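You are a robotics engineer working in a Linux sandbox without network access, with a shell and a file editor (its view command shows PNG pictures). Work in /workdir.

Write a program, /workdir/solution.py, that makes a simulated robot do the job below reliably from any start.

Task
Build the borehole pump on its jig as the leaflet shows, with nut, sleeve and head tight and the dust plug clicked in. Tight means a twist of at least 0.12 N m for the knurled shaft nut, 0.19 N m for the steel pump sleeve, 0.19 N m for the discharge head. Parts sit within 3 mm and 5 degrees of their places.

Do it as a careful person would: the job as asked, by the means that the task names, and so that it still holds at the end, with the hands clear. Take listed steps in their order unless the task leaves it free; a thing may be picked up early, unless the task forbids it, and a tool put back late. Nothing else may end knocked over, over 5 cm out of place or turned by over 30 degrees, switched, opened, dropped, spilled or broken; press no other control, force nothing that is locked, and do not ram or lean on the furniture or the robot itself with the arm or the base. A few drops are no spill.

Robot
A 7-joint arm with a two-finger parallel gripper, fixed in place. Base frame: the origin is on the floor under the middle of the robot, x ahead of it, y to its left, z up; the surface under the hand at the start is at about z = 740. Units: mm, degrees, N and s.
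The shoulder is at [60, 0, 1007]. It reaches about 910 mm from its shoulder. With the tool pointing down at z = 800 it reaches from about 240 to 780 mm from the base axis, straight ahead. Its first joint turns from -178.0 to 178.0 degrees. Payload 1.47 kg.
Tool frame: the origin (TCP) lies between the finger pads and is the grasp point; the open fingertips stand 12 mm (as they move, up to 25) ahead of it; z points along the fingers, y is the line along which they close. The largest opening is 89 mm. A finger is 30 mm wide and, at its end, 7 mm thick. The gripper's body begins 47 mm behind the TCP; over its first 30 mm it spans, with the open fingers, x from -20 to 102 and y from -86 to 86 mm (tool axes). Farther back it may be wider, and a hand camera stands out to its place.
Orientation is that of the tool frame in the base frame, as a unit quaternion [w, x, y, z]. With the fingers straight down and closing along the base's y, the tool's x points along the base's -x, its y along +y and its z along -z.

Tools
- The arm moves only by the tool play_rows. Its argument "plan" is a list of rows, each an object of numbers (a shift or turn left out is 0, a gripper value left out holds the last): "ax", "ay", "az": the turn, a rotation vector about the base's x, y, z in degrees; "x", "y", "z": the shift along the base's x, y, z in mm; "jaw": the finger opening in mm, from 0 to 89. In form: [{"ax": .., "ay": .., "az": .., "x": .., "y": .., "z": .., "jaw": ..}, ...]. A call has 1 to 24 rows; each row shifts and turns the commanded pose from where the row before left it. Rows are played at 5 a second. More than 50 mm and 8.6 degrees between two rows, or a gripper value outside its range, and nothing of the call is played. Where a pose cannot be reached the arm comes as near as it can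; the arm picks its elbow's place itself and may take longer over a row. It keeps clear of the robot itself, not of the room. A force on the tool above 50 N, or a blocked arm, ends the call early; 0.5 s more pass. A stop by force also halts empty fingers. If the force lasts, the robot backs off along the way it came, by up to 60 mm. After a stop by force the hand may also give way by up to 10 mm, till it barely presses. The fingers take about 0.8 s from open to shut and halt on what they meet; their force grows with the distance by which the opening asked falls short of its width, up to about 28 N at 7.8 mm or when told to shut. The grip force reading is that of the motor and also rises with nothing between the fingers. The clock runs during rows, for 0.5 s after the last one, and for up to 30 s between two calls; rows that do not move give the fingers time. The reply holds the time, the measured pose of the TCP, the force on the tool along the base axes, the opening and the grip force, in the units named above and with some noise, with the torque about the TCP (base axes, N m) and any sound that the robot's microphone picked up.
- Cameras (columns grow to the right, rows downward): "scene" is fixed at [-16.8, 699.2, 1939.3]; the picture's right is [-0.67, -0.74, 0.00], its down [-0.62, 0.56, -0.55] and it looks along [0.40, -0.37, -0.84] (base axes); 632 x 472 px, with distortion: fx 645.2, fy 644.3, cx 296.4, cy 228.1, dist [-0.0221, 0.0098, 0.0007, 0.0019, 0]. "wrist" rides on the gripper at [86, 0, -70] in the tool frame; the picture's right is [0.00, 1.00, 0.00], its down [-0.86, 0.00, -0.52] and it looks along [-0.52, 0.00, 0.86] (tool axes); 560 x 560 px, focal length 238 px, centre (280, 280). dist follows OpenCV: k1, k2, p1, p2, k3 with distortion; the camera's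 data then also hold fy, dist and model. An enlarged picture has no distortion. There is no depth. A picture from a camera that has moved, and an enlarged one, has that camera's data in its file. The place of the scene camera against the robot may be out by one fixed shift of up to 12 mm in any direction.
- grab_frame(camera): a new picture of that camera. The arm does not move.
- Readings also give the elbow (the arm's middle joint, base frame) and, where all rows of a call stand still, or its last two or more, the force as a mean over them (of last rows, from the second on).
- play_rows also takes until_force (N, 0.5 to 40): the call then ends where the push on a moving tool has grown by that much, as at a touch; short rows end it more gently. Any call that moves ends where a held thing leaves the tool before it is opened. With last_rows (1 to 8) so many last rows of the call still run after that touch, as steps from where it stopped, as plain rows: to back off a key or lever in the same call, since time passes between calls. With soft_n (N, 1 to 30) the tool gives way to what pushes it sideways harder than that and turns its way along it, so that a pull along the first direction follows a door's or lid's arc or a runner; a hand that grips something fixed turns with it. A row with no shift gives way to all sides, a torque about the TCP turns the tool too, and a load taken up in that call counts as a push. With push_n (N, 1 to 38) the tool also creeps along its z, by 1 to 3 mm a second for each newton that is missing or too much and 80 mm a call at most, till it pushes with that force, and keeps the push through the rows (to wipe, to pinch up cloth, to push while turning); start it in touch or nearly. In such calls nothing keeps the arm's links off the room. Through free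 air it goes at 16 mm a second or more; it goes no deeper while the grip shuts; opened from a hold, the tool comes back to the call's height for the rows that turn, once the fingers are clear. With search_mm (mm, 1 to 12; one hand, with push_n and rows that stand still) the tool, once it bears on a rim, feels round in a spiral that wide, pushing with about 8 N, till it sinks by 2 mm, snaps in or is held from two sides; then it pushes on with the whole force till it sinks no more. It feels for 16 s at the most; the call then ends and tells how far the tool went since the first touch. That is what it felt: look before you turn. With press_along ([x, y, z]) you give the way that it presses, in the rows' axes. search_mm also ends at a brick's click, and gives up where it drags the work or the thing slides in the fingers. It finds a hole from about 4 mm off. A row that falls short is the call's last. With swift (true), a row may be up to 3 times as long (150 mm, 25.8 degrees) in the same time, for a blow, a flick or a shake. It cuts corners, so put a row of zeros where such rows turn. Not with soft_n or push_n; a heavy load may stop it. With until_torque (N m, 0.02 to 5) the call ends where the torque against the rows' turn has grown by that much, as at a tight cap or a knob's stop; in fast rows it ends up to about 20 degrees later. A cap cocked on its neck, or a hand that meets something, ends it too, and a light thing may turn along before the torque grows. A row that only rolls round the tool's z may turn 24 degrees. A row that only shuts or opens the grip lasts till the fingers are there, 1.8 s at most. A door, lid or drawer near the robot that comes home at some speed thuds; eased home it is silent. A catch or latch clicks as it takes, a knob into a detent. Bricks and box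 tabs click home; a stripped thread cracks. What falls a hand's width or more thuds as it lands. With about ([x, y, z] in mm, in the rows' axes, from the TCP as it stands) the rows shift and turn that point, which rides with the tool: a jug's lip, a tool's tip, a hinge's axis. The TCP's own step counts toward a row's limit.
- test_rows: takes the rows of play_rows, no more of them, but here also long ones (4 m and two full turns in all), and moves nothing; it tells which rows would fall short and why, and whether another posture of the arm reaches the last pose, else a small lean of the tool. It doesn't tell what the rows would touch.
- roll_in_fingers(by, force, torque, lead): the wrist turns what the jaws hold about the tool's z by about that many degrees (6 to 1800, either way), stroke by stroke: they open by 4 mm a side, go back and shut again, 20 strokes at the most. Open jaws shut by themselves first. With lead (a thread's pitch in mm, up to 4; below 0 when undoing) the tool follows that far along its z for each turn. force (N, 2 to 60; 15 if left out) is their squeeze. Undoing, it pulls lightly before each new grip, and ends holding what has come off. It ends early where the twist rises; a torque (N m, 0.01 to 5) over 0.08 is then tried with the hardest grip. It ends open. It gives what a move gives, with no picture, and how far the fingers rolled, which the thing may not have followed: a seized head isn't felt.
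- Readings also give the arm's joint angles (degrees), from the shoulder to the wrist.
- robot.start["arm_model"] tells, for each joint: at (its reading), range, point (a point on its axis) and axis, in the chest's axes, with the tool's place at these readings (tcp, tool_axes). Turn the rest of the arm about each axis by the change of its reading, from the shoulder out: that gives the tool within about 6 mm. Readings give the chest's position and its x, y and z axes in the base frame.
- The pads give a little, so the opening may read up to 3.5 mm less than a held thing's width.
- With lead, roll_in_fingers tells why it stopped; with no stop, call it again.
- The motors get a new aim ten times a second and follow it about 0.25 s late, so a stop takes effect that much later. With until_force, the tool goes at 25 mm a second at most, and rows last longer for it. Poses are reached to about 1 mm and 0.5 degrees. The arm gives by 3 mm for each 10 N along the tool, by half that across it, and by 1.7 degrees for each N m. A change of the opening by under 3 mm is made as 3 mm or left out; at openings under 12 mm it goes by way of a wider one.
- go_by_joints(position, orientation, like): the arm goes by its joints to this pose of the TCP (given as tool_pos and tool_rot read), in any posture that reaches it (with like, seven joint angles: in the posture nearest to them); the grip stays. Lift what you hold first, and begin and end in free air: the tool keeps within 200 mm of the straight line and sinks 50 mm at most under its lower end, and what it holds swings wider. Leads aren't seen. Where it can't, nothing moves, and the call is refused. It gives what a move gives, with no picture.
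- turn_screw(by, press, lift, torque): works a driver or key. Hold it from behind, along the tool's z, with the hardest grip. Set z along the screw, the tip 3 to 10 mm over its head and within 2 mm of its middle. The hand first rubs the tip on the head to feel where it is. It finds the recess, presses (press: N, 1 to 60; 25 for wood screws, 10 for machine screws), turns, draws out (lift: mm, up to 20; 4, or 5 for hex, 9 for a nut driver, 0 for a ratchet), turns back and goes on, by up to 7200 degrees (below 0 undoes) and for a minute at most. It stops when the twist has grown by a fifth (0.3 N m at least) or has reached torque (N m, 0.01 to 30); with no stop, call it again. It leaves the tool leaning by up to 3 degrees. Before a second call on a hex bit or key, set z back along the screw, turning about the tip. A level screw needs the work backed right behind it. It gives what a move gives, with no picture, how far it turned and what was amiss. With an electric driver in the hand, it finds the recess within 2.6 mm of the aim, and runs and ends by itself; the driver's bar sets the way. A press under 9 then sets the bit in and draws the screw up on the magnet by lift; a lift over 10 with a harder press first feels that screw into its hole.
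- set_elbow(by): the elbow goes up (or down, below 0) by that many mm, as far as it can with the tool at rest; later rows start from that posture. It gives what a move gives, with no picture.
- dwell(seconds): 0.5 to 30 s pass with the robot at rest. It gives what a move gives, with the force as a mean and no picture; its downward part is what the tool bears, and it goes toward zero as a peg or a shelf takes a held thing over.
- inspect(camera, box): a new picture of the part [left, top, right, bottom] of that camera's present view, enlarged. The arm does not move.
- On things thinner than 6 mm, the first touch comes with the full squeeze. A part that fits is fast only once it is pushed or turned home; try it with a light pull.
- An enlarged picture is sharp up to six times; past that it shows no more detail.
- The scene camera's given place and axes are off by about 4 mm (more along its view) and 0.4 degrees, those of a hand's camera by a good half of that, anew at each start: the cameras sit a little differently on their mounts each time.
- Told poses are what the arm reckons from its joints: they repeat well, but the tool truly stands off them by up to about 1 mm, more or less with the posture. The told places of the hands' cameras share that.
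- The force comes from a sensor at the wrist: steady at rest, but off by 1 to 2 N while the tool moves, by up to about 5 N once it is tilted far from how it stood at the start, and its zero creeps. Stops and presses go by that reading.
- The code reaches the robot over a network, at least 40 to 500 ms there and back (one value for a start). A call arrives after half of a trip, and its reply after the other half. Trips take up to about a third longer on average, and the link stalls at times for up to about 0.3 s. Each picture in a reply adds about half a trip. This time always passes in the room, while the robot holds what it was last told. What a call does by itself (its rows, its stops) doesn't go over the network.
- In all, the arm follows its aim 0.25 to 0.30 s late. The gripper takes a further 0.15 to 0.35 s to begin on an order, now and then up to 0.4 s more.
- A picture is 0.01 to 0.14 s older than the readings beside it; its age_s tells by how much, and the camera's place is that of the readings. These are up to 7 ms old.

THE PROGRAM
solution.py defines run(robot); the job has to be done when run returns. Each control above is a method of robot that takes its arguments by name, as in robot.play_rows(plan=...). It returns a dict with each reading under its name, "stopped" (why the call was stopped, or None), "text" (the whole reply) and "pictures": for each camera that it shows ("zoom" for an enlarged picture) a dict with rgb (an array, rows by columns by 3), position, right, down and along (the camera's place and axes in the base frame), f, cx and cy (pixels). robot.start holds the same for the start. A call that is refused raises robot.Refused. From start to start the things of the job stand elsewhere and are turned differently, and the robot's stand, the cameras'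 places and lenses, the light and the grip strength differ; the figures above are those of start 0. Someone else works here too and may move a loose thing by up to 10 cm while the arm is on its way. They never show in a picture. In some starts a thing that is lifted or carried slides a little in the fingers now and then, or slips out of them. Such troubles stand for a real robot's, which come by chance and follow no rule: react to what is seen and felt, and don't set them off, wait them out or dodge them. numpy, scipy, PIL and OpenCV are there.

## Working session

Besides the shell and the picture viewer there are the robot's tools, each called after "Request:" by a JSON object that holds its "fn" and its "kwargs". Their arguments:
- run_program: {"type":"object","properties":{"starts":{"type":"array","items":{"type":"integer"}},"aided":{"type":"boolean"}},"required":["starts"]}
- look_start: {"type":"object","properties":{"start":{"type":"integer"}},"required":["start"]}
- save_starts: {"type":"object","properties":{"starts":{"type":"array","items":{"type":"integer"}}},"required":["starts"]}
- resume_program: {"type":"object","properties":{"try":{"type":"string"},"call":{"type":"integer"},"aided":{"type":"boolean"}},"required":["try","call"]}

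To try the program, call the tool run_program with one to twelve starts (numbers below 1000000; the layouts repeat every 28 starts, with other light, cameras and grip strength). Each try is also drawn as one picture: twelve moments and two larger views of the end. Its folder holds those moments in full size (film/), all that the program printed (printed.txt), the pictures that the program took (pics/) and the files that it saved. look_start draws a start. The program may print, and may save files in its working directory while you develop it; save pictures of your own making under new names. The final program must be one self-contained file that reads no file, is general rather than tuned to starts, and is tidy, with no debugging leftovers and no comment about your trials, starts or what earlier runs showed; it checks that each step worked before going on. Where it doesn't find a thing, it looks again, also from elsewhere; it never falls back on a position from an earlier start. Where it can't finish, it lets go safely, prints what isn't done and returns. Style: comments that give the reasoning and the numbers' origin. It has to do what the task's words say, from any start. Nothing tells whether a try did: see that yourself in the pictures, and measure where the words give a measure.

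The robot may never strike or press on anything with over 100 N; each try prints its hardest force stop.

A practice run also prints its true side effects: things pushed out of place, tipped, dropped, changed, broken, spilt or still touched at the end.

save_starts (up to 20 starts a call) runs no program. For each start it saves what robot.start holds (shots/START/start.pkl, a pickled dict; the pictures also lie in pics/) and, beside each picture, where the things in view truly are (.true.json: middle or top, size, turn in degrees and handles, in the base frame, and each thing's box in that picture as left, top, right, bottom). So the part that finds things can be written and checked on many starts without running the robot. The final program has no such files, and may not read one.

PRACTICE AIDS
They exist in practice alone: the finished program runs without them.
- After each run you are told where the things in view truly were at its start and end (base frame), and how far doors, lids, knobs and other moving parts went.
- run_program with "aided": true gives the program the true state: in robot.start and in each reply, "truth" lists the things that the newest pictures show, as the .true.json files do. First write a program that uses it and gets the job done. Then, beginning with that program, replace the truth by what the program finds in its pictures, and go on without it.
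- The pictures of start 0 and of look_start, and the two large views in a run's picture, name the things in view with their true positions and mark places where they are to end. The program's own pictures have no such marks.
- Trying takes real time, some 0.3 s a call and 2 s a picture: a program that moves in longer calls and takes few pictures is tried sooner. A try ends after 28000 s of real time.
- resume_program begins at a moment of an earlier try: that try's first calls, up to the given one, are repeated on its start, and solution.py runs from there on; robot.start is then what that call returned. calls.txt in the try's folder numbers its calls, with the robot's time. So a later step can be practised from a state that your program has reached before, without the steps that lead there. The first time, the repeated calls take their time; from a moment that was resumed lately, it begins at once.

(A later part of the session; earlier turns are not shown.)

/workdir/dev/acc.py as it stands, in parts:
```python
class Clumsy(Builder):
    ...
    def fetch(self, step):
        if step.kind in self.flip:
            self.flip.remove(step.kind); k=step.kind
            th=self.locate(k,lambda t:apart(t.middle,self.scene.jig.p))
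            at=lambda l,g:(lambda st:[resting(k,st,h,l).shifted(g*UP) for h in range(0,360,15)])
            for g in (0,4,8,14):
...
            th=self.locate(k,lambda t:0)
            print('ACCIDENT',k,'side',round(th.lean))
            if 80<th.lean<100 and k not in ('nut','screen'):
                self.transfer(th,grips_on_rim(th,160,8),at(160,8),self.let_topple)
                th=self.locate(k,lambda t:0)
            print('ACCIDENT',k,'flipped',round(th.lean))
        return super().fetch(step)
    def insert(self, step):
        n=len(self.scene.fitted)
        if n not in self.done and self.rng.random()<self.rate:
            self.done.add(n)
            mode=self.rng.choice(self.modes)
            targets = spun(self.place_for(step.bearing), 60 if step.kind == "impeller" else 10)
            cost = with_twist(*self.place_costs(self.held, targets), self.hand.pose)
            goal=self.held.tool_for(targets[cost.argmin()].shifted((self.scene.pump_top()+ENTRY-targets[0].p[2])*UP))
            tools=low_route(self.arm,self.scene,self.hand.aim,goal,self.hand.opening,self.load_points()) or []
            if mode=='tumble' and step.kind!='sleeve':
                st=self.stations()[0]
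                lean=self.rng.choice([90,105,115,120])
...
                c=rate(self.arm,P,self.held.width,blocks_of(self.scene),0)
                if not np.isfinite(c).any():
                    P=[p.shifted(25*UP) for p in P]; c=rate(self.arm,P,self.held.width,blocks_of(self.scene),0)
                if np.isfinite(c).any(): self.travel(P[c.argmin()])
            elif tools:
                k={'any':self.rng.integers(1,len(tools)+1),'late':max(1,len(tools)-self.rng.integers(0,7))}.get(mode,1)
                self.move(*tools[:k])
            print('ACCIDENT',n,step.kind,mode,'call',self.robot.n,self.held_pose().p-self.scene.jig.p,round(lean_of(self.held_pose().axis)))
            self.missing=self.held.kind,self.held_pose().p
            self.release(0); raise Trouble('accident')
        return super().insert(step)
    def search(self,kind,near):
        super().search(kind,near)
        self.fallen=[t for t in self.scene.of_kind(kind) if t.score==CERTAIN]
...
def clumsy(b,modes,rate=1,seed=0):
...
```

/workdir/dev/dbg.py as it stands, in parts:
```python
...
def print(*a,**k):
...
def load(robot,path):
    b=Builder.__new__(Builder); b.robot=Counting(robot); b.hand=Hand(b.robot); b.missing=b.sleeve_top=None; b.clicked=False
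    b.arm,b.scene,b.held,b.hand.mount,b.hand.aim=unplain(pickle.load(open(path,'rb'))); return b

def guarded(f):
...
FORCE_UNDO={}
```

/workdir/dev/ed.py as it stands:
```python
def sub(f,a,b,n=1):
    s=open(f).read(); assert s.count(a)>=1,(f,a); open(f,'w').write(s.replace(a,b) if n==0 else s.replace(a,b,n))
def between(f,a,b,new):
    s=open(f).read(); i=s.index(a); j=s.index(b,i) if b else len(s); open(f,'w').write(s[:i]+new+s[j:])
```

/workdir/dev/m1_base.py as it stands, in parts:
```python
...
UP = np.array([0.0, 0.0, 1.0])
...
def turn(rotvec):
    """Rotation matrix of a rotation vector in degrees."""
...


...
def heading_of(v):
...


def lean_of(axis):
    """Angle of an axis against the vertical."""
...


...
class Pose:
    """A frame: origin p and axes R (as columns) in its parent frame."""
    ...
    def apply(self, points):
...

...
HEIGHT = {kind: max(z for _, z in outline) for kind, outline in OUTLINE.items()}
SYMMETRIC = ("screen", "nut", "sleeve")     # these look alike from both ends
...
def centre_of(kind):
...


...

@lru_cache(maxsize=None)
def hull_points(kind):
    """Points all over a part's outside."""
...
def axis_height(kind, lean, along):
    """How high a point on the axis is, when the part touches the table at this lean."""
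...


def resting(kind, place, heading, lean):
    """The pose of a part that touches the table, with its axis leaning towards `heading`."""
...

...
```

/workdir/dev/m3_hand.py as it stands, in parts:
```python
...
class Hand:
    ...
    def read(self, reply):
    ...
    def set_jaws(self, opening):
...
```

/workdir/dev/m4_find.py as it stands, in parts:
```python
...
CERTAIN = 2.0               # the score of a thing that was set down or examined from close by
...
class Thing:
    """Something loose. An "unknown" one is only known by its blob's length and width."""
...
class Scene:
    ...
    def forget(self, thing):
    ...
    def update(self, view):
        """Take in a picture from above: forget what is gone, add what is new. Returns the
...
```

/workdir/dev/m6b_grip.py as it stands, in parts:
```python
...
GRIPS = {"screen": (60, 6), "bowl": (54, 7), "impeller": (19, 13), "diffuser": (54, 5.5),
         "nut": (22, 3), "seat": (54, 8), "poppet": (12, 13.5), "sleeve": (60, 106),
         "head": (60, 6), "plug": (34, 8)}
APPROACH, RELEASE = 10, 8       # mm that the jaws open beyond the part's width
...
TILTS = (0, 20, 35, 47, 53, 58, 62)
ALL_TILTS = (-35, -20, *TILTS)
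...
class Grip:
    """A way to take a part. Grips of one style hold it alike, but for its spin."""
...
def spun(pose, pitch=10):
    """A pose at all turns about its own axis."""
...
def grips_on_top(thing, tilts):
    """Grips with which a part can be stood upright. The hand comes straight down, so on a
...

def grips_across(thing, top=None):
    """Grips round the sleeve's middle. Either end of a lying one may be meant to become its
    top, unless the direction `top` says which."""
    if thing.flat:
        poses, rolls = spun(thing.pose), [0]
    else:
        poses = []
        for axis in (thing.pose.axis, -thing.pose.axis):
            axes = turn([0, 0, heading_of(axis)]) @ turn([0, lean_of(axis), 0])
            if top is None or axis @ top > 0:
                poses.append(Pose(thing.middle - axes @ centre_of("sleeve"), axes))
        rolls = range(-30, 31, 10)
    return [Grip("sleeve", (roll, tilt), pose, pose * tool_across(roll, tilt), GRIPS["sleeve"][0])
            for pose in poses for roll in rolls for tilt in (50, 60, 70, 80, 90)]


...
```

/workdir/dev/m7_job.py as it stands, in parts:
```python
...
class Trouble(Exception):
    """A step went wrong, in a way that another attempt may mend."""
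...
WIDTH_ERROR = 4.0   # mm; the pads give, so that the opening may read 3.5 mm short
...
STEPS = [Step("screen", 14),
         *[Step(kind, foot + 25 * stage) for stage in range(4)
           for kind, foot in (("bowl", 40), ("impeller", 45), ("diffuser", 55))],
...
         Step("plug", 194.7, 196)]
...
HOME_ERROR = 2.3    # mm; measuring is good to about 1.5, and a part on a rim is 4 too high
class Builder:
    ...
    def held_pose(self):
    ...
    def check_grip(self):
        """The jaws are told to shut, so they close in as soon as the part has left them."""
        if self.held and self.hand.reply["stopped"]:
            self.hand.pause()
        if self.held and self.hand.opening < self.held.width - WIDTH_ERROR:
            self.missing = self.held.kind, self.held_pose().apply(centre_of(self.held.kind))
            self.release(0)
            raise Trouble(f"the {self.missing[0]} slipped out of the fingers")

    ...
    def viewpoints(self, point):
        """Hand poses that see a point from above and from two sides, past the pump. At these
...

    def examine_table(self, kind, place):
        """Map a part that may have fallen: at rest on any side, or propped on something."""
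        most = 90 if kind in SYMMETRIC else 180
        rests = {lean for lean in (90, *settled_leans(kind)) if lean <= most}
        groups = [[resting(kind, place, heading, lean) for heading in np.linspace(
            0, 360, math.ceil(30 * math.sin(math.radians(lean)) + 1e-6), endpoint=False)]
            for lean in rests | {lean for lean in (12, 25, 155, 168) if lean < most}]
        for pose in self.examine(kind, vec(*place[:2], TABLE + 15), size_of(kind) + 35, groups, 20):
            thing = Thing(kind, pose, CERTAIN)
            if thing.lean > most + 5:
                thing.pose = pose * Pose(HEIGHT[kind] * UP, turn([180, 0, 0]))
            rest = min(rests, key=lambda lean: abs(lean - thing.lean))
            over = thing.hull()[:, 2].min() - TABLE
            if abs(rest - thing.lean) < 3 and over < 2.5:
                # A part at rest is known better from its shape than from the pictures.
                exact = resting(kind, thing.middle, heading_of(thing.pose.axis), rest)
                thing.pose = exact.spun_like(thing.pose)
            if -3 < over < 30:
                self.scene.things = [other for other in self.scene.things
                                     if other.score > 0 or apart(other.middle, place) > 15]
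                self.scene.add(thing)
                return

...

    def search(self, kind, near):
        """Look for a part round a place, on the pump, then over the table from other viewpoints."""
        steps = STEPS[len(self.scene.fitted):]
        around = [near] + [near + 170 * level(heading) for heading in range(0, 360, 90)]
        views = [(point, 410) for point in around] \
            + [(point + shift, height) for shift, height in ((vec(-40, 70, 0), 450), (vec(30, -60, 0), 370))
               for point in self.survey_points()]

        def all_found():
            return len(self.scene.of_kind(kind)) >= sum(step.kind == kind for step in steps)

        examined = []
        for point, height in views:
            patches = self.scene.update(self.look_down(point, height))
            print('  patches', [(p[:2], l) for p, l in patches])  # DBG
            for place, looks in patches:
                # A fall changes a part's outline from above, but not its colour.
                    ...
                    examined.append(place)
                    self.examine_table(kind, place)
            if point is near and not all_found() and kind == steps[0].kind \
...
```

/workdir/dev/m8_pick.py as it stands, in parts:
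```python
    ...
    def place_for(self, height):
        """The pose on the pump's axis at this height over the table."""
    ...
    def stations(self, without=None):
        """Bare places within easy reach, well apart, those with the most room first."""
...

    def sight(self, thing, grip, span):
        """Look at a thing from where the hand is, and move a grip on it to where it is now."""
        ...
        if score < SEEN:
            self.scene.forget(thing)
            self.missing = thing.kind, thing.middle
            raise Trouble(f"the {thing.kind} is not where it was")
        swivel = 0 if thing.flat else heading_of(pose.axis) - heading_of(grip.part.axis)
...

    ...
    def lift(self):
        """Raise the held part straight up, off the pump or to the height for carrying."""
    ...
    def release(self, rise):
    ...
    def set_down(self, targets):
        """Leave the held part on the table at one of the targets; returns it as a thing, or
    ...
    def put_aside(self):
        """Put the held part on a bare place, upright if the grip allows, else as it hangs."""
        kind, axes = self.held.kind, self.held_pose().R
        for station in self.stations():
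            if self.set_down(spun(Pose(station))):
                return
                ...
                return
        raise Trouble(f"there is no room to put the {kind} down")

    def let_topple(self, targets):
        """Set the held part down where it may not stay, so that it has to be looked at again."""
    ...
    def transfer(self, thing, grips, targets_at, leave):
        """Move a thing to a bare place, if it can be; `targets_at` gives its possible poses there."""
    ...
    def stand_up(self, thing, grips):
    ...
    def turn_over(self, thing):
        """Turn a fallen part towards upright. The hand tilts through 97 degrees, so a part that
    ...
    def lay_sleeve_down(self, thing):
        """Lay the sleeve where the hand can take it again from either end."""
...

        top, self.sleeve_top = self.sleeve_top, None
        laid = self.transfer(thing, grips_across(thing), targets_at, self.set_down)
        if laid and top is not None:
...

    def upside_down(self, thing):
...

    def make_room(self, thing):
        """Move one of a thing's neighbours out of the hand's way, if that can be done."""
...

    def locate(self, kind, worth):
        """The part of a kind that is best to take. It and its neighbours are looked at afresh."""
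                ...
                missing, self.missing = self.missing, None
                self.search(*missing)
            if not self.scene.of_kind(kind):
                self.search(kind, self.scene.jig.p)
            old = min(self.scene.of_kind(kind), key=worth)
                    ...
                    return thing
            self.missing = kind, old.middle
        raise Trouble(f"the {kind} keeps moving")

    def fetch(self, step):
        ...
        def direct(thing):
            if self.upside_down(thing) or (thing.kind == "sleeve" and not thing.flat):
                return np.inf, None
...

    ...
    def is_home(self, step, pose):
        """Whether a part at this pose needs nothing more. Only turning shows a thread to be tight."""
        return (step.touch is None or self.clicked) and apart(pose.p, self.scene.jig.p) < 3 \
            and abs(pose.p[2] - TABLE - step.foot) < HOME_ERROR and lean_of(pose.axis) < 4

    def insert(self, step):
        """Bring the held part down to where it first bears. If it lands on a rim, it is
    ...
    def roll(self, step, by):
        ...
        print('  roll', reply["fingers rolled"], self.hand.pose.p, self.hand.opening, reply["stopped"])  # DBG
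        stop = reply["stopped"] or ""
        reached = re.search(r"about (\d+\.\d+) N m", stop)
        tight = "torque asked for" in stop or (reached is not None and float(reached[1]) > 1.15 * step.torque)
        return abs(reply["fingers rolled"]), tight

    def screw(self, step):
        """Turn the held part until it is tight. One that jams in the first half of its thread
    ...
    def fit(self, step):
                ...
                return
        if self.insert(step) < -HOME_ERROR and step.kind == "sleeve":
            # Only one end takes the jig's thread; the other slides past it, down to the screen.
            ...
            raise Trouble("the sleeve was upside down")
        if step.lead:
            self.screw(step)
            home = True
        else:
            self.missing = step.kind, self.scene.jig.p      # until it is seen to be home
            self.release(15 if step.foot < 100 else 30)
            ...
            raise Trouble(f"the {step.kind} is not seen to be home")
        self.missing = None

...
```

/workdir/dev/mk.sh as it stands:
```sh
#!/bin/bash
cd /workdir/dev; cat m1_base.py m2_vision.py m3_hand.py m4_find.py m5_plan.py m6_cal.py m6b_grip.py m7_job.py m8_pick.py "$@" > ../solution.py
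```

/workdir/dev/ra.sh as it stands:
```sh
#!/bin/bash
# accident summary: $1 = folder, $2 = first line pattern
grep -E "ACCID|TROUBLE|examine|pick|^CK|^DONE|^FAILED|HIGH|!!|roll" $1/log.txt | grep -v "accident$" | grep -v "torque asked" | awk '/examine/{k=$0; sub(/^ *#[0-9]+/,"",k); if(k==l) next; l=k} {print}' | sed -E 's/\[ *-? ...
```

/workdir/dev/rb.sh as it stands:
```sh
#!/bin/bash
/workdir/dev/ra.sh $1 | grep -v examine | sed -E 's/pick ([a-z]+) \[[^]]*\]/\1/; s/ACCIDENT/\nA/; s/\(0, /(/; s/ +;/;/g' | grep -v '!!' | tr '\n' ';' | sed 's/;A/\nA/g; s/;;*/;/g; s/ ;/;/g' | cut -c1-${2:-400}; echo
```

```bash
cd /workdir; dev/rb.sh runs/036_start33 420 | sed -E 's/\[[^]]*\]//g'; grep -E -B3 -A2 "!!.*(50|above)" runs/036_start33/log.txt | cut -c1-200 | head -12;  sed -n '/CK 13/,$p' runs/036_start33/log.txt | grep -E "roll|lower|held|TROUB" | cut -c1-130 | head -30
```

```text
 screen 0 (62,); bowl 0 (62,);
A bowl side 90; bowl 90 (35, 0, (11.5));TROUBLE 141 the bowl slipped out of the fingers; bowl 90 (62,);TROUBLE 187 the bowl is not where it was; bowl 90 (-14, -4.5, (11.5)); bowl 0 (58,); impeller 0 (62,);
A impeller side 90; impeller 90 (28, 0, (3.7));
A impeller flipped 180; impeller 180 (180, 21, 0, (3.7)); impeller 127 (-35, -9, (0.0)); impeller 0 (62,); diffuser 0 (62,);
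A diffuser side 90; diffuser 90 (42, 0, (9.0));
A diffuser flipped 180; diffuser 180 (-21, 9, (4.0)); diffuser 0 (53,); bowl 0 (58,); impeller 0 (62,); diffuser 0 (53,); bowl 0 (47,); impeller 0 (62,); diffuser 0 (0,); bowl 0 (20,); impeller 0 (0,); diffuser 0 (35,); nut 0 (62,);
A nut side 90;
A nut flipped 90; nut 90 (180, 56, -9, (12.0)); nut 0 (0,); roll 1080.0  32.9 None; roll 880.0  33.1 None; roll 180.0  0.0 the grip shut on nothing; roll 0.0  0.0 the jaws are shut, and hold nothing; roll 0.0  0.0 the jaws are shut, and hold nothing; roll 0.0  0.0 the jaws are shut, and hold nothing; roll 0.0 [59

  lower [ 0.18 -0.09 -4.09] [ 0.2 -0.1 -0.4]
  roll 1080.0 [595.8  -0.  917.7] 32.9 None
  roll 880.0 [594.5   0.8 919.5] 33.1 None
  !! 1450.0 None the grip shut on nothing [595.3  -7.5 921.2] 0.0
  roll 180.0 [595.3  -7.5 921.2] 0.0 the grip shut on nothing
  !! 1452.1 None the jaws are shut, and hold nothing [595.3  -7.8 921.1] 0.0
--
  roll 0.0 [595.4   4.3 921.4] 0.0 the jaws are shut, and hold nothing
  !! 2248.8 None the jaws are shut, and hold nothing [595.4   4.3 921.4] 0.0
  roll 0.0 [595.4   4.3 921.4] 0.0 the jaws are shut, and hold nothing
  !! 2250.9 None the jaws are shut, and hold nothing [595.4   4.3 921.4] 0.0
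  roll 0.0 [595.4   4.3 921.4] 0.0 the jaws are shut, and hold nothing
  #121 nut held 0.57 0.57 [ 0.17 -0.96 -1.37] [ 0.34 -0.09 -0.06]
  lower [ 0.02 -0.05 -2.98] [ 0.5 -0.1  0. ]
  #127 nut held 0.67 0.67 [ 0.88  0.31 -0.84] [0.18 0.31 0.13]
  lower [-0.49  0.18 -0.04] [ 0.3 -0.2 -0.3]
  #133 nut held 0.65 0.65 [-0.48 -0.96 -0.51] [-0.14 -0.83 -0.  ]
  lower [ 0.18 -0.09 -4.09] [ 0.2 -0.1 -0.4]
  roll 1080.0 [595.8  -0.  917.7] 32.9 None
  roll 880.0 [594.5   0.8 919.5] 33.1 None
  roll 180.0 [595.3  -7.5 921.2] 0.0 the grip shut on nothing
  roll 0.0 [595.3  -7.8 921.1] 0.0 the jaws are shut, and hold nothing
  roll 0.0 [595.3  -7.8 921.1] 0.0 the jaws are shut, and hold nothing
  roll 0.0 [595.3  -7.8 921.1] 0.0 the jaws are shut, and hold nothing
  roll 0.0 [595.3  -7.8 921.1] 0.0 the jaws are shut, and hold nothing
  roll 0.0 [595.3  -7.8 921.1] 0.0 the jaws are shut, and hold nothing
  roll 0.0 [595.3  -7.8 921.1] 0.0 the jaws are shut, and hold nothing
  roll 0.0 [595.3  -7.8 921.1] 0.0 the jaws are shut, and hold nothing
  roll 0.0 [595.3  -7.8 921.1] 0.0 the jaws are shut, and hold nothing
  roll 0.0 [595.3  -7.8 921.1] 0.0 the jaws are shut, and hold nothing
  roll 0.0 [595.3  -7.8 921.1] 0.0 the jaws are shut, and hold nothing
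  roll 0.0 [595.3  -7.8 921.1] 0.0 the jaws are shut, and hold nothing
  roll 0.0 [595.3  -7.8 921.1] 0.0 the jaws are shut, and hold nothing
  roll 0.0 [595.3  -7.8 921.1] 0.0 the jaws are shut, and hold nothing
  roll 0.0 [595.3  -7.8 921.1] 0.0 the jaws are shut, and hold nothing
  roll 0.0 [595.3  -7.8 921.1] 0.0 the jaws are shut, and hold nothing
  roll 0.0 [595.3  -7.8 921.1] 0.0 the jaws are shut, and hold nothing
  roll 0.0 [595.3  -7.8 921.1] 0.0 the jaws are shut, and hold nothing
  roll 0.0 [595.3  -7.8 921.1] 0.0 the jaws are shut, and hold nothing
  roll 0.0 [595.9  -1.4 921.2] 0.0 the jaws are shut, and hold nothing
  roll 0.0 [596.   -1.4 921.2] 0.0 the jaws are shut, and hold nothing
  roll 0.0 [596.   -1.4 921.2] 0.0 the jaws are shut, and hold nothing
```

```bash
cd /workdir/dev; python3 - <<'EOF'
from ed import *
sub('m1_base.py','''@lru_cache(maxsize=None)
def settled_leans''','''def flipped(kind, pose):
    """The pose of a part that fills the same place with its ends swapped."""
    return pose * Pose(HEIGHT[kind] * UP, turn([180, 0, 0]))


@lru_cache(maxsize=None)
def settled_leans''')
f='m6b_grip.py'
between(f,'def grips_across','    return [Grip("sleeve"','''def grips_across(thing, either_end):
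    """Grips round the sleeve's middle. A lying one is taken so that its axis can be stood up;
    with `either_end`, also so that its other end comes up."""
    if thing.flat:
        poses, rolls = spun(resting("sleeve", thing.middle, 0, 0)), [0]
    else:
        poses, rolls = [], range(-30, 31, 10)
        for axis in (thing.pose.axis, -thing.pose.axis)[:1 + either_end]:
            axes = turn([0, 0, heading_of(axis)]) @ turn([0, lean_of(axis), 0])
            poses.append(Pose(thing.middle - axes @ centre_of("sleeve"), axes))
''')
f='m7_job.py'
between(f,'        self.missing = None ','        self.clicked','''        self.missing = None     # a thing that fell or is not as mapped, at its last known pose
''')
sub(f,'''            self.missing = self.held.kind, self.held_pose().apply(centre_of(self.held.kind))
            self.release(0)
            raise Trouble(f"the {self.missing[0]} slipped''','''            self.missing = Thing(self.held.kind, self.held_pose())
            self.release(0)
            raise Trouble(f"the {self.missing.kind} slipped''')
sub(f,'''    def examine_table(self, kind, place):
        """Map a part that may have fallen: at rest on any side, or propped on something."""
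''','''    def examine_table(self, kind, place, top):
        """Map a part that may have fallen: at rest on any side, or propped on something. If its
        ends look alike, the one that points more like `top` is taken for its upper end."""
''')
sub(f,'''            thing = Thing(kind, pose, CERTAIN)
            if thing.lean > most + 5:
                thing.pose = pose * Pose(HEIGHT[kind] * UP, turn([180, 0, 0]))
            rest = min(rests, key''','''            thing = Thing(kind, flipped(kind, pose) if most < 180 and pose.axis @ top < 0 else pose, CERTAIN)
            rest = min((*rests, 180), key''')
sub(f,'''    def search(self, kind, near):
        """Look for a part round a place, on the pump, then over the table from other viewpoints."""
        steps = STEPS[len(self.scene.fitted):]
''','''    def search(self, lost):
        """Look for a part round its last place, on the pump, then all over the table."""
        kind, near, steps = lost.kind, lost.middle, STEPS[len(self.scene.fitted):]
''')
sub(f,'self.examine_table(kind, place)','self.examine_table(kind, place, lost.pose.axis)')
f='m8_pick.py'
s=open(f).read()
s=s.replace('''            self.scene.forget(thing)
            self.missing = thing.kind, thing.middle
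''','''            self.lose(thing)
''')
open(f,'w').write(s)
sub(f,'''    def sight(''','''    def lose(self, thing):
        self.scene.forget(thing)
        self.missing = thing

    def sight(''')
between(f,'        top, self.sleeve_top = self.sleeve_top, None\n        laid','    def make_room','''        top = thing.pose.axis
        laid = self.transfer(thing, grips_across(thing, True), targets_at, self.set_down)
        if laid and top @ thing.pose.axis < 0:
            laid.pose = flipped("sleeve", laid.pose)
        return laid

    def rearrange(self, thing):
        """One move that brings a thing nearer to standing free and upright, if there is one."""
        if thing.kind != "sleeve":
            return self.stand_up(thing, grips_on_top(thing, ALL_TILTS)) or self.turn_over(thing)
        if thing.lean < 30:
            grips = grips_on_top(thing, TILTS)
        else:
            grips = [] if thing.flat else grips_across(thing, thing.score < CERTAIN)
        return self.stand_up(thing, grips) or self.lay_sleeve_down(thing)

''')
sub(f,'''                self.search(*missing)''','''                self.search(missing)''')
sub(f,'self.search(kind, self.scene.jig.p)','self.search(Thing(kind, self.scene.jig))')
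sub(f,'            self.missing = kind, old.middle\n','            self.missing = old\n')
sub(f,'''if self.upside_down(thing) or (thing.kind == "sleeve" and not thing.flat):''','''if thing.kind == "sleeve" and thing.lean > 30:''')
between(f,'''        if self.insert(step) < -HOME_ERROR''','''        if step.lead:
            self.screw''','''        if self.insert(step) < -HOME_ERROR and step.lead and step.kind in SYMMETRIC:
            # The ends look alike, but only one takes the thread; the other slides on past it.
            self.lift()
            thing = self.put_aside()
            thing.pose = flipped(step.kind, thing.pose)
            raise Trouble(f"the {step.kind} was upside down")
''')
sub(f,'self.missing = step.kind, self.scene.jig.p      #','self.missing = Thing(step.kind, self.held_pose())       #')
between(f,'''        for station in self.stations():
            if self.set_down(spun''','''        raise Trouble(f"there is no room''','''        for upright, station in itertools.product((True, False), self.stations()):
            if upright:
                thing = self.set_down(spun(Pose(station)))
            else:
                middle = station + (axis_height(kind, lean_of(axes[:, 2]), HEIGHT[kind] / 2) + 5) * UP
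                hanging = Pose(-axes @ centre_of(kind), axes)
                thing = self.let_topple([pose * hanging for pose in spun(Pose(middle), 15)])
            if thing:
                return thing
''')
sub(f,'''        stop = reply["stopped"] or ""
''','''        stop = reply["stopped"] or ""
        if self.hand.opening < GRIPS[step.kind][0] - WIDTH_ERROR:
            self.missing = Thing(step.kind, self.place_for(step.touch))
            self.hand.set_jaws(GRIPS[step.kind][0] + APPROACH)
            raise Trouble(f"the fingers came off the {step.kind}")
''')
sub('dbg.py','b.missing=b.sleeve_top=None','b.missing=None')
f='acc.py'
sub(f,'self.missing=self.held.kind,self.held_pose().p','self.missing=Thing(self.held.kind,self.held_pose())')
between(f,'    def search','    def locate','')
sub(f,"k not in ('nut','screen')","k not in ('screen',)")
sub(f,"            print('ACCIDENT',k,'flipped',round(th.lean))\n","            print('ACCIDENT',k,'flipped',round(th.lean))\n            if k=='nut' and th.lean>170: th.pose=flipped(k,th.pose)\n")
EOF
grep -n "sleeve_top" m*.py; cat > pr.py <<'EOF'
def run(robot):
    FORCE_UNDO.update(head=1,sleeve=1)
    b=clumsy(load(robot,'/workdir/runs/036_start33/ck_13.pkl'),['tumble'],0); b.flip=set(GRIPS)-{'sleeve','screen'}
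    guarded(b.carry_on)
EOF
./mk.sh dbg.py acc.py pr.py; grep "CK 13" ../runs/036_start33/log.txt
```

```text
CK 13 call 754 t 1162.9
```

```bash
cd /workdir; ls; ls dev; wc -l dev/m*.py; ls runs | tail -5; cat dev/mk.sh; cat dev/pr.py; cat dev/acc.py; cat dev/dbg.py
```

```text
dev
mont.py
pics
runs
shots
solution.py
start0
acc.py
cal1.py
cal2.py
cam.py
dbg.py
e1.py
e2.py
e3.py
e4.py
e5.py
e6.py
ed.py
k2.npy
m1_base.py
m2_vision.py
m3_hand.py
m4_find.py
m5_plan.py
m6_cal.py
m6b_grip.py
m7_job.py
m8_pick.py
meas.py
mk.sh
off.py
old1
p1.py
p2.py
p3.py
p4.py
p5.py
p6.py
pa.py
pr.py
prof.py
ra.sh
rb.sh
rs.sh
t1.py
t10.py
t11.py
t12.py
t2.py
t3.py
t4.py
t5.py
t6.py
t7.py
t8.py
t9.py
td.py
tv.py
xlib.py
   208 dev/m1_base.py
   299 dev/m2_vision.py
   160 dev/m3_hand.py
   263 dev/m4_find.py
   201 dev/m5_plan.py
    43 dev/m6_cal.py
   125 dev/m6b_grip.py
   243 dev/m7_job.py
   455 dev/m8_pick.py
    39 dev/meas.py
  2036 total
032_start30
033_start30
034_start32
035_start32
036_start33
#!/bin/bash
cd /workdir/dev; cat m1_base.py m2_vision.py m3_hand.py m4_find.py m5_plan.py m6_cal.py m6b_grip.py m7_job.py m8_pick.py "$@" > ../solution.py
def run(robot):
    FORCE_UNDO.update(head=1,sleeve=1)
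    b=clumsy(load(robot,'/workdir/runs/036_start33/ck_13.pkl'),['tumble'],0); b.flip=set(GRIPS)-{'sleeve','screen'}
    guarded(b.carry_on)

class Clumsy(Builder):
    """dev only: drops every part once"""
    def fetch(self, step):
        if step.kind in self.flip:
            self.flip.remove(step.kind); k=step.kind
            th=self.locate(k,lambda t:apart(t.middle,self.scene.jig.p))
            at=lambda l,g:(lambda st:[resting(k,st,h,l).shifted(g*UP) for h in range(0,360,15)])
            for g in (0,4,8,14):
                if self.transfer(th,[Grip(k,(62,),P,P*tool_on_top(k,0,62),GRIPS[k][0]) for P in spun(Pose(th.pose.p))],at(90,g),self.let_topple): break
            th=self.locate(k,lambda t:0)
            print('ACCIDENT',k,'side',round(th.lean))
            if 80<th.lean<100 and k not in ('screen',):
                self.transfer(th,grips_on_rim(th,160,8),at(160,8),self.let_topple)
                th=self.locate(k,lambda t:0)
            print('ACCIDENT',k,'flipped',round(th.lean))
            if k=='nut' and th.lean>170: th.pose=flipped(k,th.pose)
        return super().fetch(step)
    def insert(self, step):
        n=len(self.scene.fitted)
        if n not in self.done and self.rng.random()<self.rate:
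            self.done.add(n)
            mode=self.rng.choice(self.modes)
            targets = spun(self.place_for(step.bearing), 60 if step.kind == "impeller" else 10)
            cost = with_twist(*self.place_costs(self.held, targets), self.hand.pose)
            goal=self.held.tool_for(targets[cost.argmin()].shifted((self.scene.pump_top()+ENTRY-targets[0].p[2])*UP))
            tools=low_route(self.arm,self.scene,self.hand.aim,goal,self.hand.opening,self.load_points()) or []
            if mode=='tumble' and step.kind!='sleeve':
                st=self.stations()[0]
                lean=self.rng.choice([90,105,115,120])
                P=[self.held.tool_for(Pose(st+(RADIUS[step.kind]+25)*UP,turn([0,0,h])@turn([0,lean,0])@turn([0,0,s]))) for h in range(0,360,30) for s in range(0,360,30)]
                c=rate(self.arm,P,self.held.width,blocks_of(self.scene),0)
                if not np.isfinite(c).any():
                    P=[p.shifted(25*UP) for p in P]; c=rate(self.arm,P,self.held.width,blocks_of(self.scene),0)
                if np.isfinite(c).any(): self.travel(P[c.argmin()])
            elif tools:
                k={'any':self.rng.integers(1,len(tools)+1),'late':max(1,len(tools)-self.rng.integers(0,7))}.get(mode,1)
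                self.move(*tools[:k])
            print('ACCIDENT',n,step.kind,mode,'call',self.robot.n,self.held_pose().p-self.scene.jig.p,round(lean_of(self.held_pose().axis)))
            self.missing=Thing(self.held.kind,self.held_pose())
            self.release(0); raise Trouble('accident')
        return super().insert(step)
    def locate(self,kind,worth):
        return super().locate(kind,lambda t:worth(t)-20*(t.score==CERTAIN))
def clumsy(b,modes,rate=1,seed=0):
    b.__class__=Clumsy; b.done=set(); b.flip=set(); b.modes=modes; b.rate=rate
    b.rng=np.random.default_rng(int(abs(b.robot.start['tool_pos'][0])*10)+seed); return b
import pickle,time,collections
np.set_printoptions(precision=2, suppress=True, linewidth=170)
NDBG=[0]
import builtins
say=builtins.print
def print(*a,**k):
    with open('log.txt','a') as f: builtins.print(*a,file=f,**k)
def dbg(v,kind,pose,tag,*a,others=()):
    NDBG[0]+=1
    im=(255*(v.rgb[:,:,::-1]/255.)**.7).astype(np.uint8).copy()
    _,P,T=visible_edges(v,kind,pose,others)
    if len(P):
      for u in v.project(pose.apply(P)): cv2.circle(im,(int(u[0]*16),int(u[1]*16)),20,(255,0,255),-1,cv2.LINE_AA,4)
    cv2.putText(im,'%d %s %s'%(NDBG[0],kind,tag),(5,25),0,.9,(0,255,255),2)
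    cv2.imwrite('d%03d.jpg'%NDBG[0],im)
    print('  #%d'%NDBG[0],kind,tag,*[round(x,2) if isinstance(x,float) else x for x in a])
class Counting:
    def __init__(s,r): s.r=r; s.n=0; s.start=r.start; s.Refused=r.Refused
    def __getattr__(s,k):
        f=getattr(s.r,k)
        def g(**a):
            out=f(**a); s.n+=1; return out
        return g
def plain(o):
    if isinstance(o,(Pose,Thing,Scene,Arm,Grip)): return ('O',type(o).__name__,{k:plain(v) for k,v in o.__dict__.items() if k!='cells'})
    if isinstance(o,(list,tuple)): return ('L',type(o).__name__,[plain(v) for v in o])
    return o
def unplain(o):
    if isinstance(o,tuple) and o[0]=='O':
        c=globals()[o[1]]; x=Scene() if c is Scene else c.__new__(c); x.__dict__.update({k:unplain(v) for k,v in o[2].items()}); return x
    if isinstance(o,tuple): return {'list':list,'tuple':tuple}[o[1]](unplain(v) for v in o[2])
    return o
def save(b,name):
    pickle.dump(plain((b.arm,b.scene,b.held,b.hand.mount,b.hand.aim)),open('ck_%s.pkl'%name,'wb')); print('CK',name,'call',b.robot.n,'t',b.hand.reply['t'])
def load(robot,path):
    b=Builder.__new__(Builder); b.robot=Counting(robot); b.hand=Hand(b.robot); b.missing=None; b.clicked=False
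    b.arm,b.scene,b.held,b.hand.mount,b.hand.aim=unplain(pickle.load(open(path,'rb'))); return b

def guarded(f):
    import traceback
    try: f(); print('DONE'); say('DONE')
    except Exception as e: print('FAILED',traceback.format_exc()); say('FAILED',repr(e)[:80])
FORCE_UNDO={}
```

```bash
cd /workdir/dev; cat m7_job.py
```

```text
# --------------------------------------------------------------------------------------
# The job
# --------------------------------------------------------------------------------------

class Trouble(Exception):
    """A step went wrong, in a way that another attempt may mend."""


# Where the camera hovers to survey the table: (distance from the shoulder, azimuth).
SURVEY = [(560, 0), (560, 22), (560, -22), (560, -48), (360, -45), (360, 0), (360, 45), (560, 48),
          (800, 48), (800, 28), (800, 8), (800, -10), (800, -28), (800, -46)]
# Views of the jig for calibration: (heading off the azimuth, tilt, TCP height over the shaft).
JIG_VIEWS = [(0, 20, 150), (100, 25, 90), (-100, 25, 90), (-120, 0, 45), (0, 0, 45), (120, 0, 45),
             (100, 47, 50), (50, 47, 50), (-50, 47, 50), (-100, 47, 50)]

SEEN = 0.3          # edge score; a part fits at 0.4 to 0.7, a wrong place stays near 0.15
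WIDTH_ERROR = 4.0   # mm; the pads give, so that the opening may read 3.5 mm short


@dataclass(frozen=True)
class Step:
    """One part of the leaflet. Heights are those of its foot over the table: `foot` at home,
    `touch` where it first bears on a thread or a snap. A thread has a `lead` and a `torque`."""
    kind: str
    foot: float
    touch: float = None
    lead: float = 0.0
    torque: float = 0.0

    @property
    def bearing(self):
        return self.touch or self.foot


STEPS = [Step("screen", 14),
         *[Step(kind, foot + 25 * stage) for stage in range(4)
           for kind, foot in (("bowl", 40), ("impeller", 45), ("diffuser", 55))],
         Step("nut", 145, 152.8, 1.25, 0.12), Step("seat", 140), Step("poppet", 161),
         Step("sleeve", 32.5, 37.2, 1.5, 0.19), Step("head", 162.5, 165.5, 1.5, 0.19),
         Step("plug", 194.7, 196)]


# Where a part that landed on a rim is tried next: (shift, spin). The fits leave about 1 mm.
PROBES = [(np.zeros(3), 0)] * 2 + [(1.4 * level(heading), spin)
                                   for heading, spin in zip(range(0, 360, 60), (4, -4, 8, -8, 4, -4))]
ATTEMPTS = 9
HOME_ERROR = 2.3    # mm; measuring is good to about 1.5, and a part on a rim is 4 too high


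class Builder:
    def __init__(self, robot):
        self.robot = robot
        self.arm, self.hand, self.scene = Arm(robot.start), Hand(robot), Scene()
        self.held = None        # the grip on the part in the fingers
        self.missing = None     # a thing that fell or is not as mapped, at its last known pose
        self.clicked = False    # whether the plug was heard to snap in

    # Moving about

    def load_points(self):
        return self.held.in_hand.apply(hull_points(self.held.kind)) if self.held else None

    def held_pose(self):
        return self.hand.pose * self.held.in_hand

    def check_grip(self):
        """The jaws are told to shut, so they close in as soon as the part has left them."""
        if self.held and self.hand.reply["stopped"]:
            self.hand.pause()
        if self.held and self.hand.opening < self.held.width - WIDTH_ERROR:
            self.missing = Thing(self.held.kind, self.held_pose())
            self.release(0)
            raise Trouble(f"the {self.missing.kind} slipped out of the fingers")

    def after_motion(self):
        """In free air a stop means that something was met or lost."""
        stopped = self.hand.reply["stopped"]
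        self.check_grip()
        if stopped:
            raise Trouble(f"the move ended early: {stopped}")

    def move(self, *targets, **options):
        self.hand.move(*targets, **options)
        self.after_motion()

    def travel(self, goal):
        way = route(self.arm, self.hand.aim, self.hand.joints, goal, self.hand.opening,
                    blocks_of(self.scene), self.load_points())
        if way is None:
            raise Trouble("no free way")
        stops, joints = way
        if np.linalg.norm(stops[0].p - self.hand.aim.p) > 1:
            self.move(stops[0])
        for stop, posture in zip(stops[1:], joints[1:]):
            try:
                self.hand.swing(stop, posture)
            except self.robot.Refused:
                self.hand.move(stop)
            self.after_motion()
        if np.linalg.norm(goal.p - self.hand.aim.p) > 1:
            self.move(goal)

    def carry(self, goal):
        tools = low_route(self.arm, self.scene, self.hand.aim, goal, self.hand.opening, self.load_points())
        if tools is None:
            print('  HIGH CARRY')  # DBG
            self.travel(goal)
        else:
            self.move(*tools)
            print('  carry', len(tools), (self.hand.joints - self.arm.solve([goal])[0][0]).round())  # DBG

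    # Looking

    def look_down(self, point, height=410):
        """A picture of half a metre of table from straight above, or as nearly as the arm reaches.
        The hand tilts by 15 degrees only, so that its fingers stay at the picture's rim."""
        azimuth = azimuth_of(point)
        radius = np.clip(np.linalg.norm((point - SHOULDER)[:2]), 340, 750)
        axes = hand_axes(azimuth, 15)
        camera = vec(*SHOULDER[:2], TABLE + height) + radius * level(azimuth)
        self.travel(Pose(camera - axes @ CAMERA.p, axes))
        return self.hand.look(vec(*point[:2], TABLE), 0.6 * height)

    def survey_points(self):
        return [SHOULDER + radius * level(azimuth) for radius, azimuth in SURVEY]

    def find_jig(self):
        for height in (410, 470):
            for point in self.survey_points():
                self.scene.find_jig(self.look_down(point, height))
                if self.scene.jig:
                    return
        raise Trouble("the jig was not found")

    def calibrate(self):
        """The camera sits millimetres off its told place, more than the fits allow. Views of
        the jig from all round and from near and far give both its true mount and the jig."""
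        views, matches = [], []
        for heading, tilt, height in JIG_VIEWS:
            jig = self.scene.jig
            tip = jig.p + HEIGHT["jig"] * UP
            self.travel(Pose(tip + height * UP, hand_axes(azimuth_of(tip) + heading, tilt)))
            for point, radius in ((jig.p + 20 * UP, 75), (tip - 8 * UP, 20))[:1 if height > 60 else 2]:
                views.append(self.hand.look(point, radius))
                matches.append(match_jig(views[-1], self.scene.jig))
                self.hand.mount, self.scene.jig, _ = adjust_bundle(views, matches, self.scene.jig)
        matches = [match_jig(view, self.scene.jig) for view in views]
        self.hand.mount, self.scene.jig, errors = adjust_bundle(views, matches, self.scene.jig)
        print('cal', self.hand.mount.p, rotvec(self.hand.mount.R), self.scene.jig.p, heading_of(self.scene.jig.R[:, 0]), errors)  # DBG

    def survey(self):
        for point in [self.scene.jig.p] + self.survey_points()[1:]:
            self.scene.update(self.look_down(point))

    def viewpoints(self, point):
        """Hand poses that see a point from above and from two sides, past the pump. At these
        tilts the camera looks straight down on it, or 35 degrees off that."""
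        blocks, sides = blocks_of(self.scene), []
        for tilts in ((24,), (-10, 58), (-10, 58)):
            tools = [Pose(point, hand_axes(heading, tilt)) * Pose(-back * UP)
                     for back in (120, 170, 220) for tilt in tilts for heading in range(0, 360, 30)]
            rays = np.array([tool.apply(CAMERA.p) - point for tool in tools])
            cost = rate(self.arm, tools, 89, blocks, 0) + np.linalg.norm(rays, axis=1) / 40
            cost += [6 * any(np.any(block.distance(np.linspace(point, point + ray, 12)[1:]) < 10)
                             for block in blocks) for ray in rays]
            for side in sides[1:]:
                cost += 10 * np.maximum(unit(rays[:, :2]) @ unit(side[:2]), 0)
            if np.isfinite(cost).any():
                sides.append(rays[cost.argmin()])
                yield tools[cost.argmin()]

    def examine(self, kind, point, radius, groups, span):
        """The poses that fit a part near a point, seen from three sides, best first."""
        self.hand.set_jaws(89)
        views = []
        for tool in self.viewpoints(point):
            self.travel(tool)
            views.append(self.hand.look(point, radius))
        fits = fit_freely(views, kind, groups, span, self.scene.hiders()) if views else []
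        for view in views if fits else (): dbg(view, kind, fits[0][0], 'examine', point, [(round(s, 2), round(lean_of(p.axis))) for p, s in fits[:6]], fits[0][0].p)  # DBG
        return [pose for pose, score in fits if score > SEEN]

    def examine_table(self, kind, place, top):
        """Map a part that may have fallen: at rest on any side, or propped on something. If its
        ends look alike, the one that points more like `top` is taken for its upper end."""
        most = 90 if kind in SYMMETRIC else 180
        rests = {lean for lean in (90, *settled_leans(kind)) if lean <= most}
        groups = [[resting(kind, place, heading, lean) for heading in np.linspace(
            0, 360, math.ceil(30 * math.sin(math.radians(lean)) + 1e-6), endpoint=False)]
            for lean in rests | {lean for lean in (12, 25, 155, 168) if lean < most}]
        for pose in self.examine(kind, vec(*place[:2], TABLE + 15), size_of(kind) + 35, groups, 20):
            thing = Thing(kind, flipped(kind, pose) if most < 180 and pose.axis @ top < 0 else pose, CERTAIN)
            rest = min((*rests, 180), key=lambda lean: abs(lean - thing.lean))
            over = thing.hull()[:, 2].min() - TABLE
            if abs(rest - thing.lean) < 3 and over < 2.5:
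                # A part at rest is known better from its shape than from the pictures.
                exact = resting(kind, thing.middle, heading_of(thing.pose.axis), rest)
                thing.pose = exact.spun_like(thing.pose)
            if -3 < over < 30:
                self.scene.things = [other for other in self.scene.things
                                     if other.score > 0 or apart(other.middle, place) > 15]
                self.scene.add(thing)
                return

    def examine_pump(self, step):
        """Map a part that is on the pump: at home, or stuck higher up, perhaps cocked."""
        kind, home = step.kind, self.place_for(step.foot)
        span = max(self.scene.pump_top() - home.p[2], 0)
        leans = [np.eye(3)] + [turn(15 * level(heading)) for heading in range(0, 360, 45)]
        groups = [[Pose(home.p + height * UP, lean) for lean in leans] for height in np.arange(0, span + 12, 12)]
        point = home.p + centre_of(kind) + span / 2 * UP
        for pose in self.examine(kind, point, size_of(kind) + span / 2 + 15, groups, 6):
            if pose.p[2] > home.p[2] - HOME_ERROR and self.scene.on_pump(pose.p):
                self.scene.add(Thing(kind, pose, CERTAIN))
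                return

    def search(self, lost):
        """Look for a part round its last place, on the pump, then all over the table."""
        kind, near, steps = lost.kind, lost.middle, STEPS[len(self.scene.fitted):]
        around = [near] + [near + 170 * level(heading) for heading in range(0, 360, 90)]
        views = [(point, 410) for point in around] \
            + [(point + shift, height) for shift, height in ((vec(-40, 70, 0), 450), (vec(30, -60, 0), 370))
               for point in self.survey_points()]

        def all_found():
            return len(self.scene.of_kind(kind)) >= sum(step.kind == kind for step in steps)

        examined = []
        for point, height in views:
            patches = self.scene.update(self.look_down(point, height))
            print('  patches', [(p[:2], l) for p, l in patches])  # DBG
            for place, looks in patches:
                # A fall changes a part's outline from above, but not its colour.
                if oddness(kind, looks)[3:].sum() < 16 and all(apart(place, old) > 15 for old in examined):
                    examined.append(place)
                    self.examine_table(kind, place, lost.pose.axis)
            if point is near and not all_found() and kind == steps[0].kind \
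                    and apart(near, self.scene.jig.p) < BY_PUMP:
                self.examine_pump(steps[0])
            if all_found():
                return
        raise Trouble(f"a {kind} is not to be found")
```

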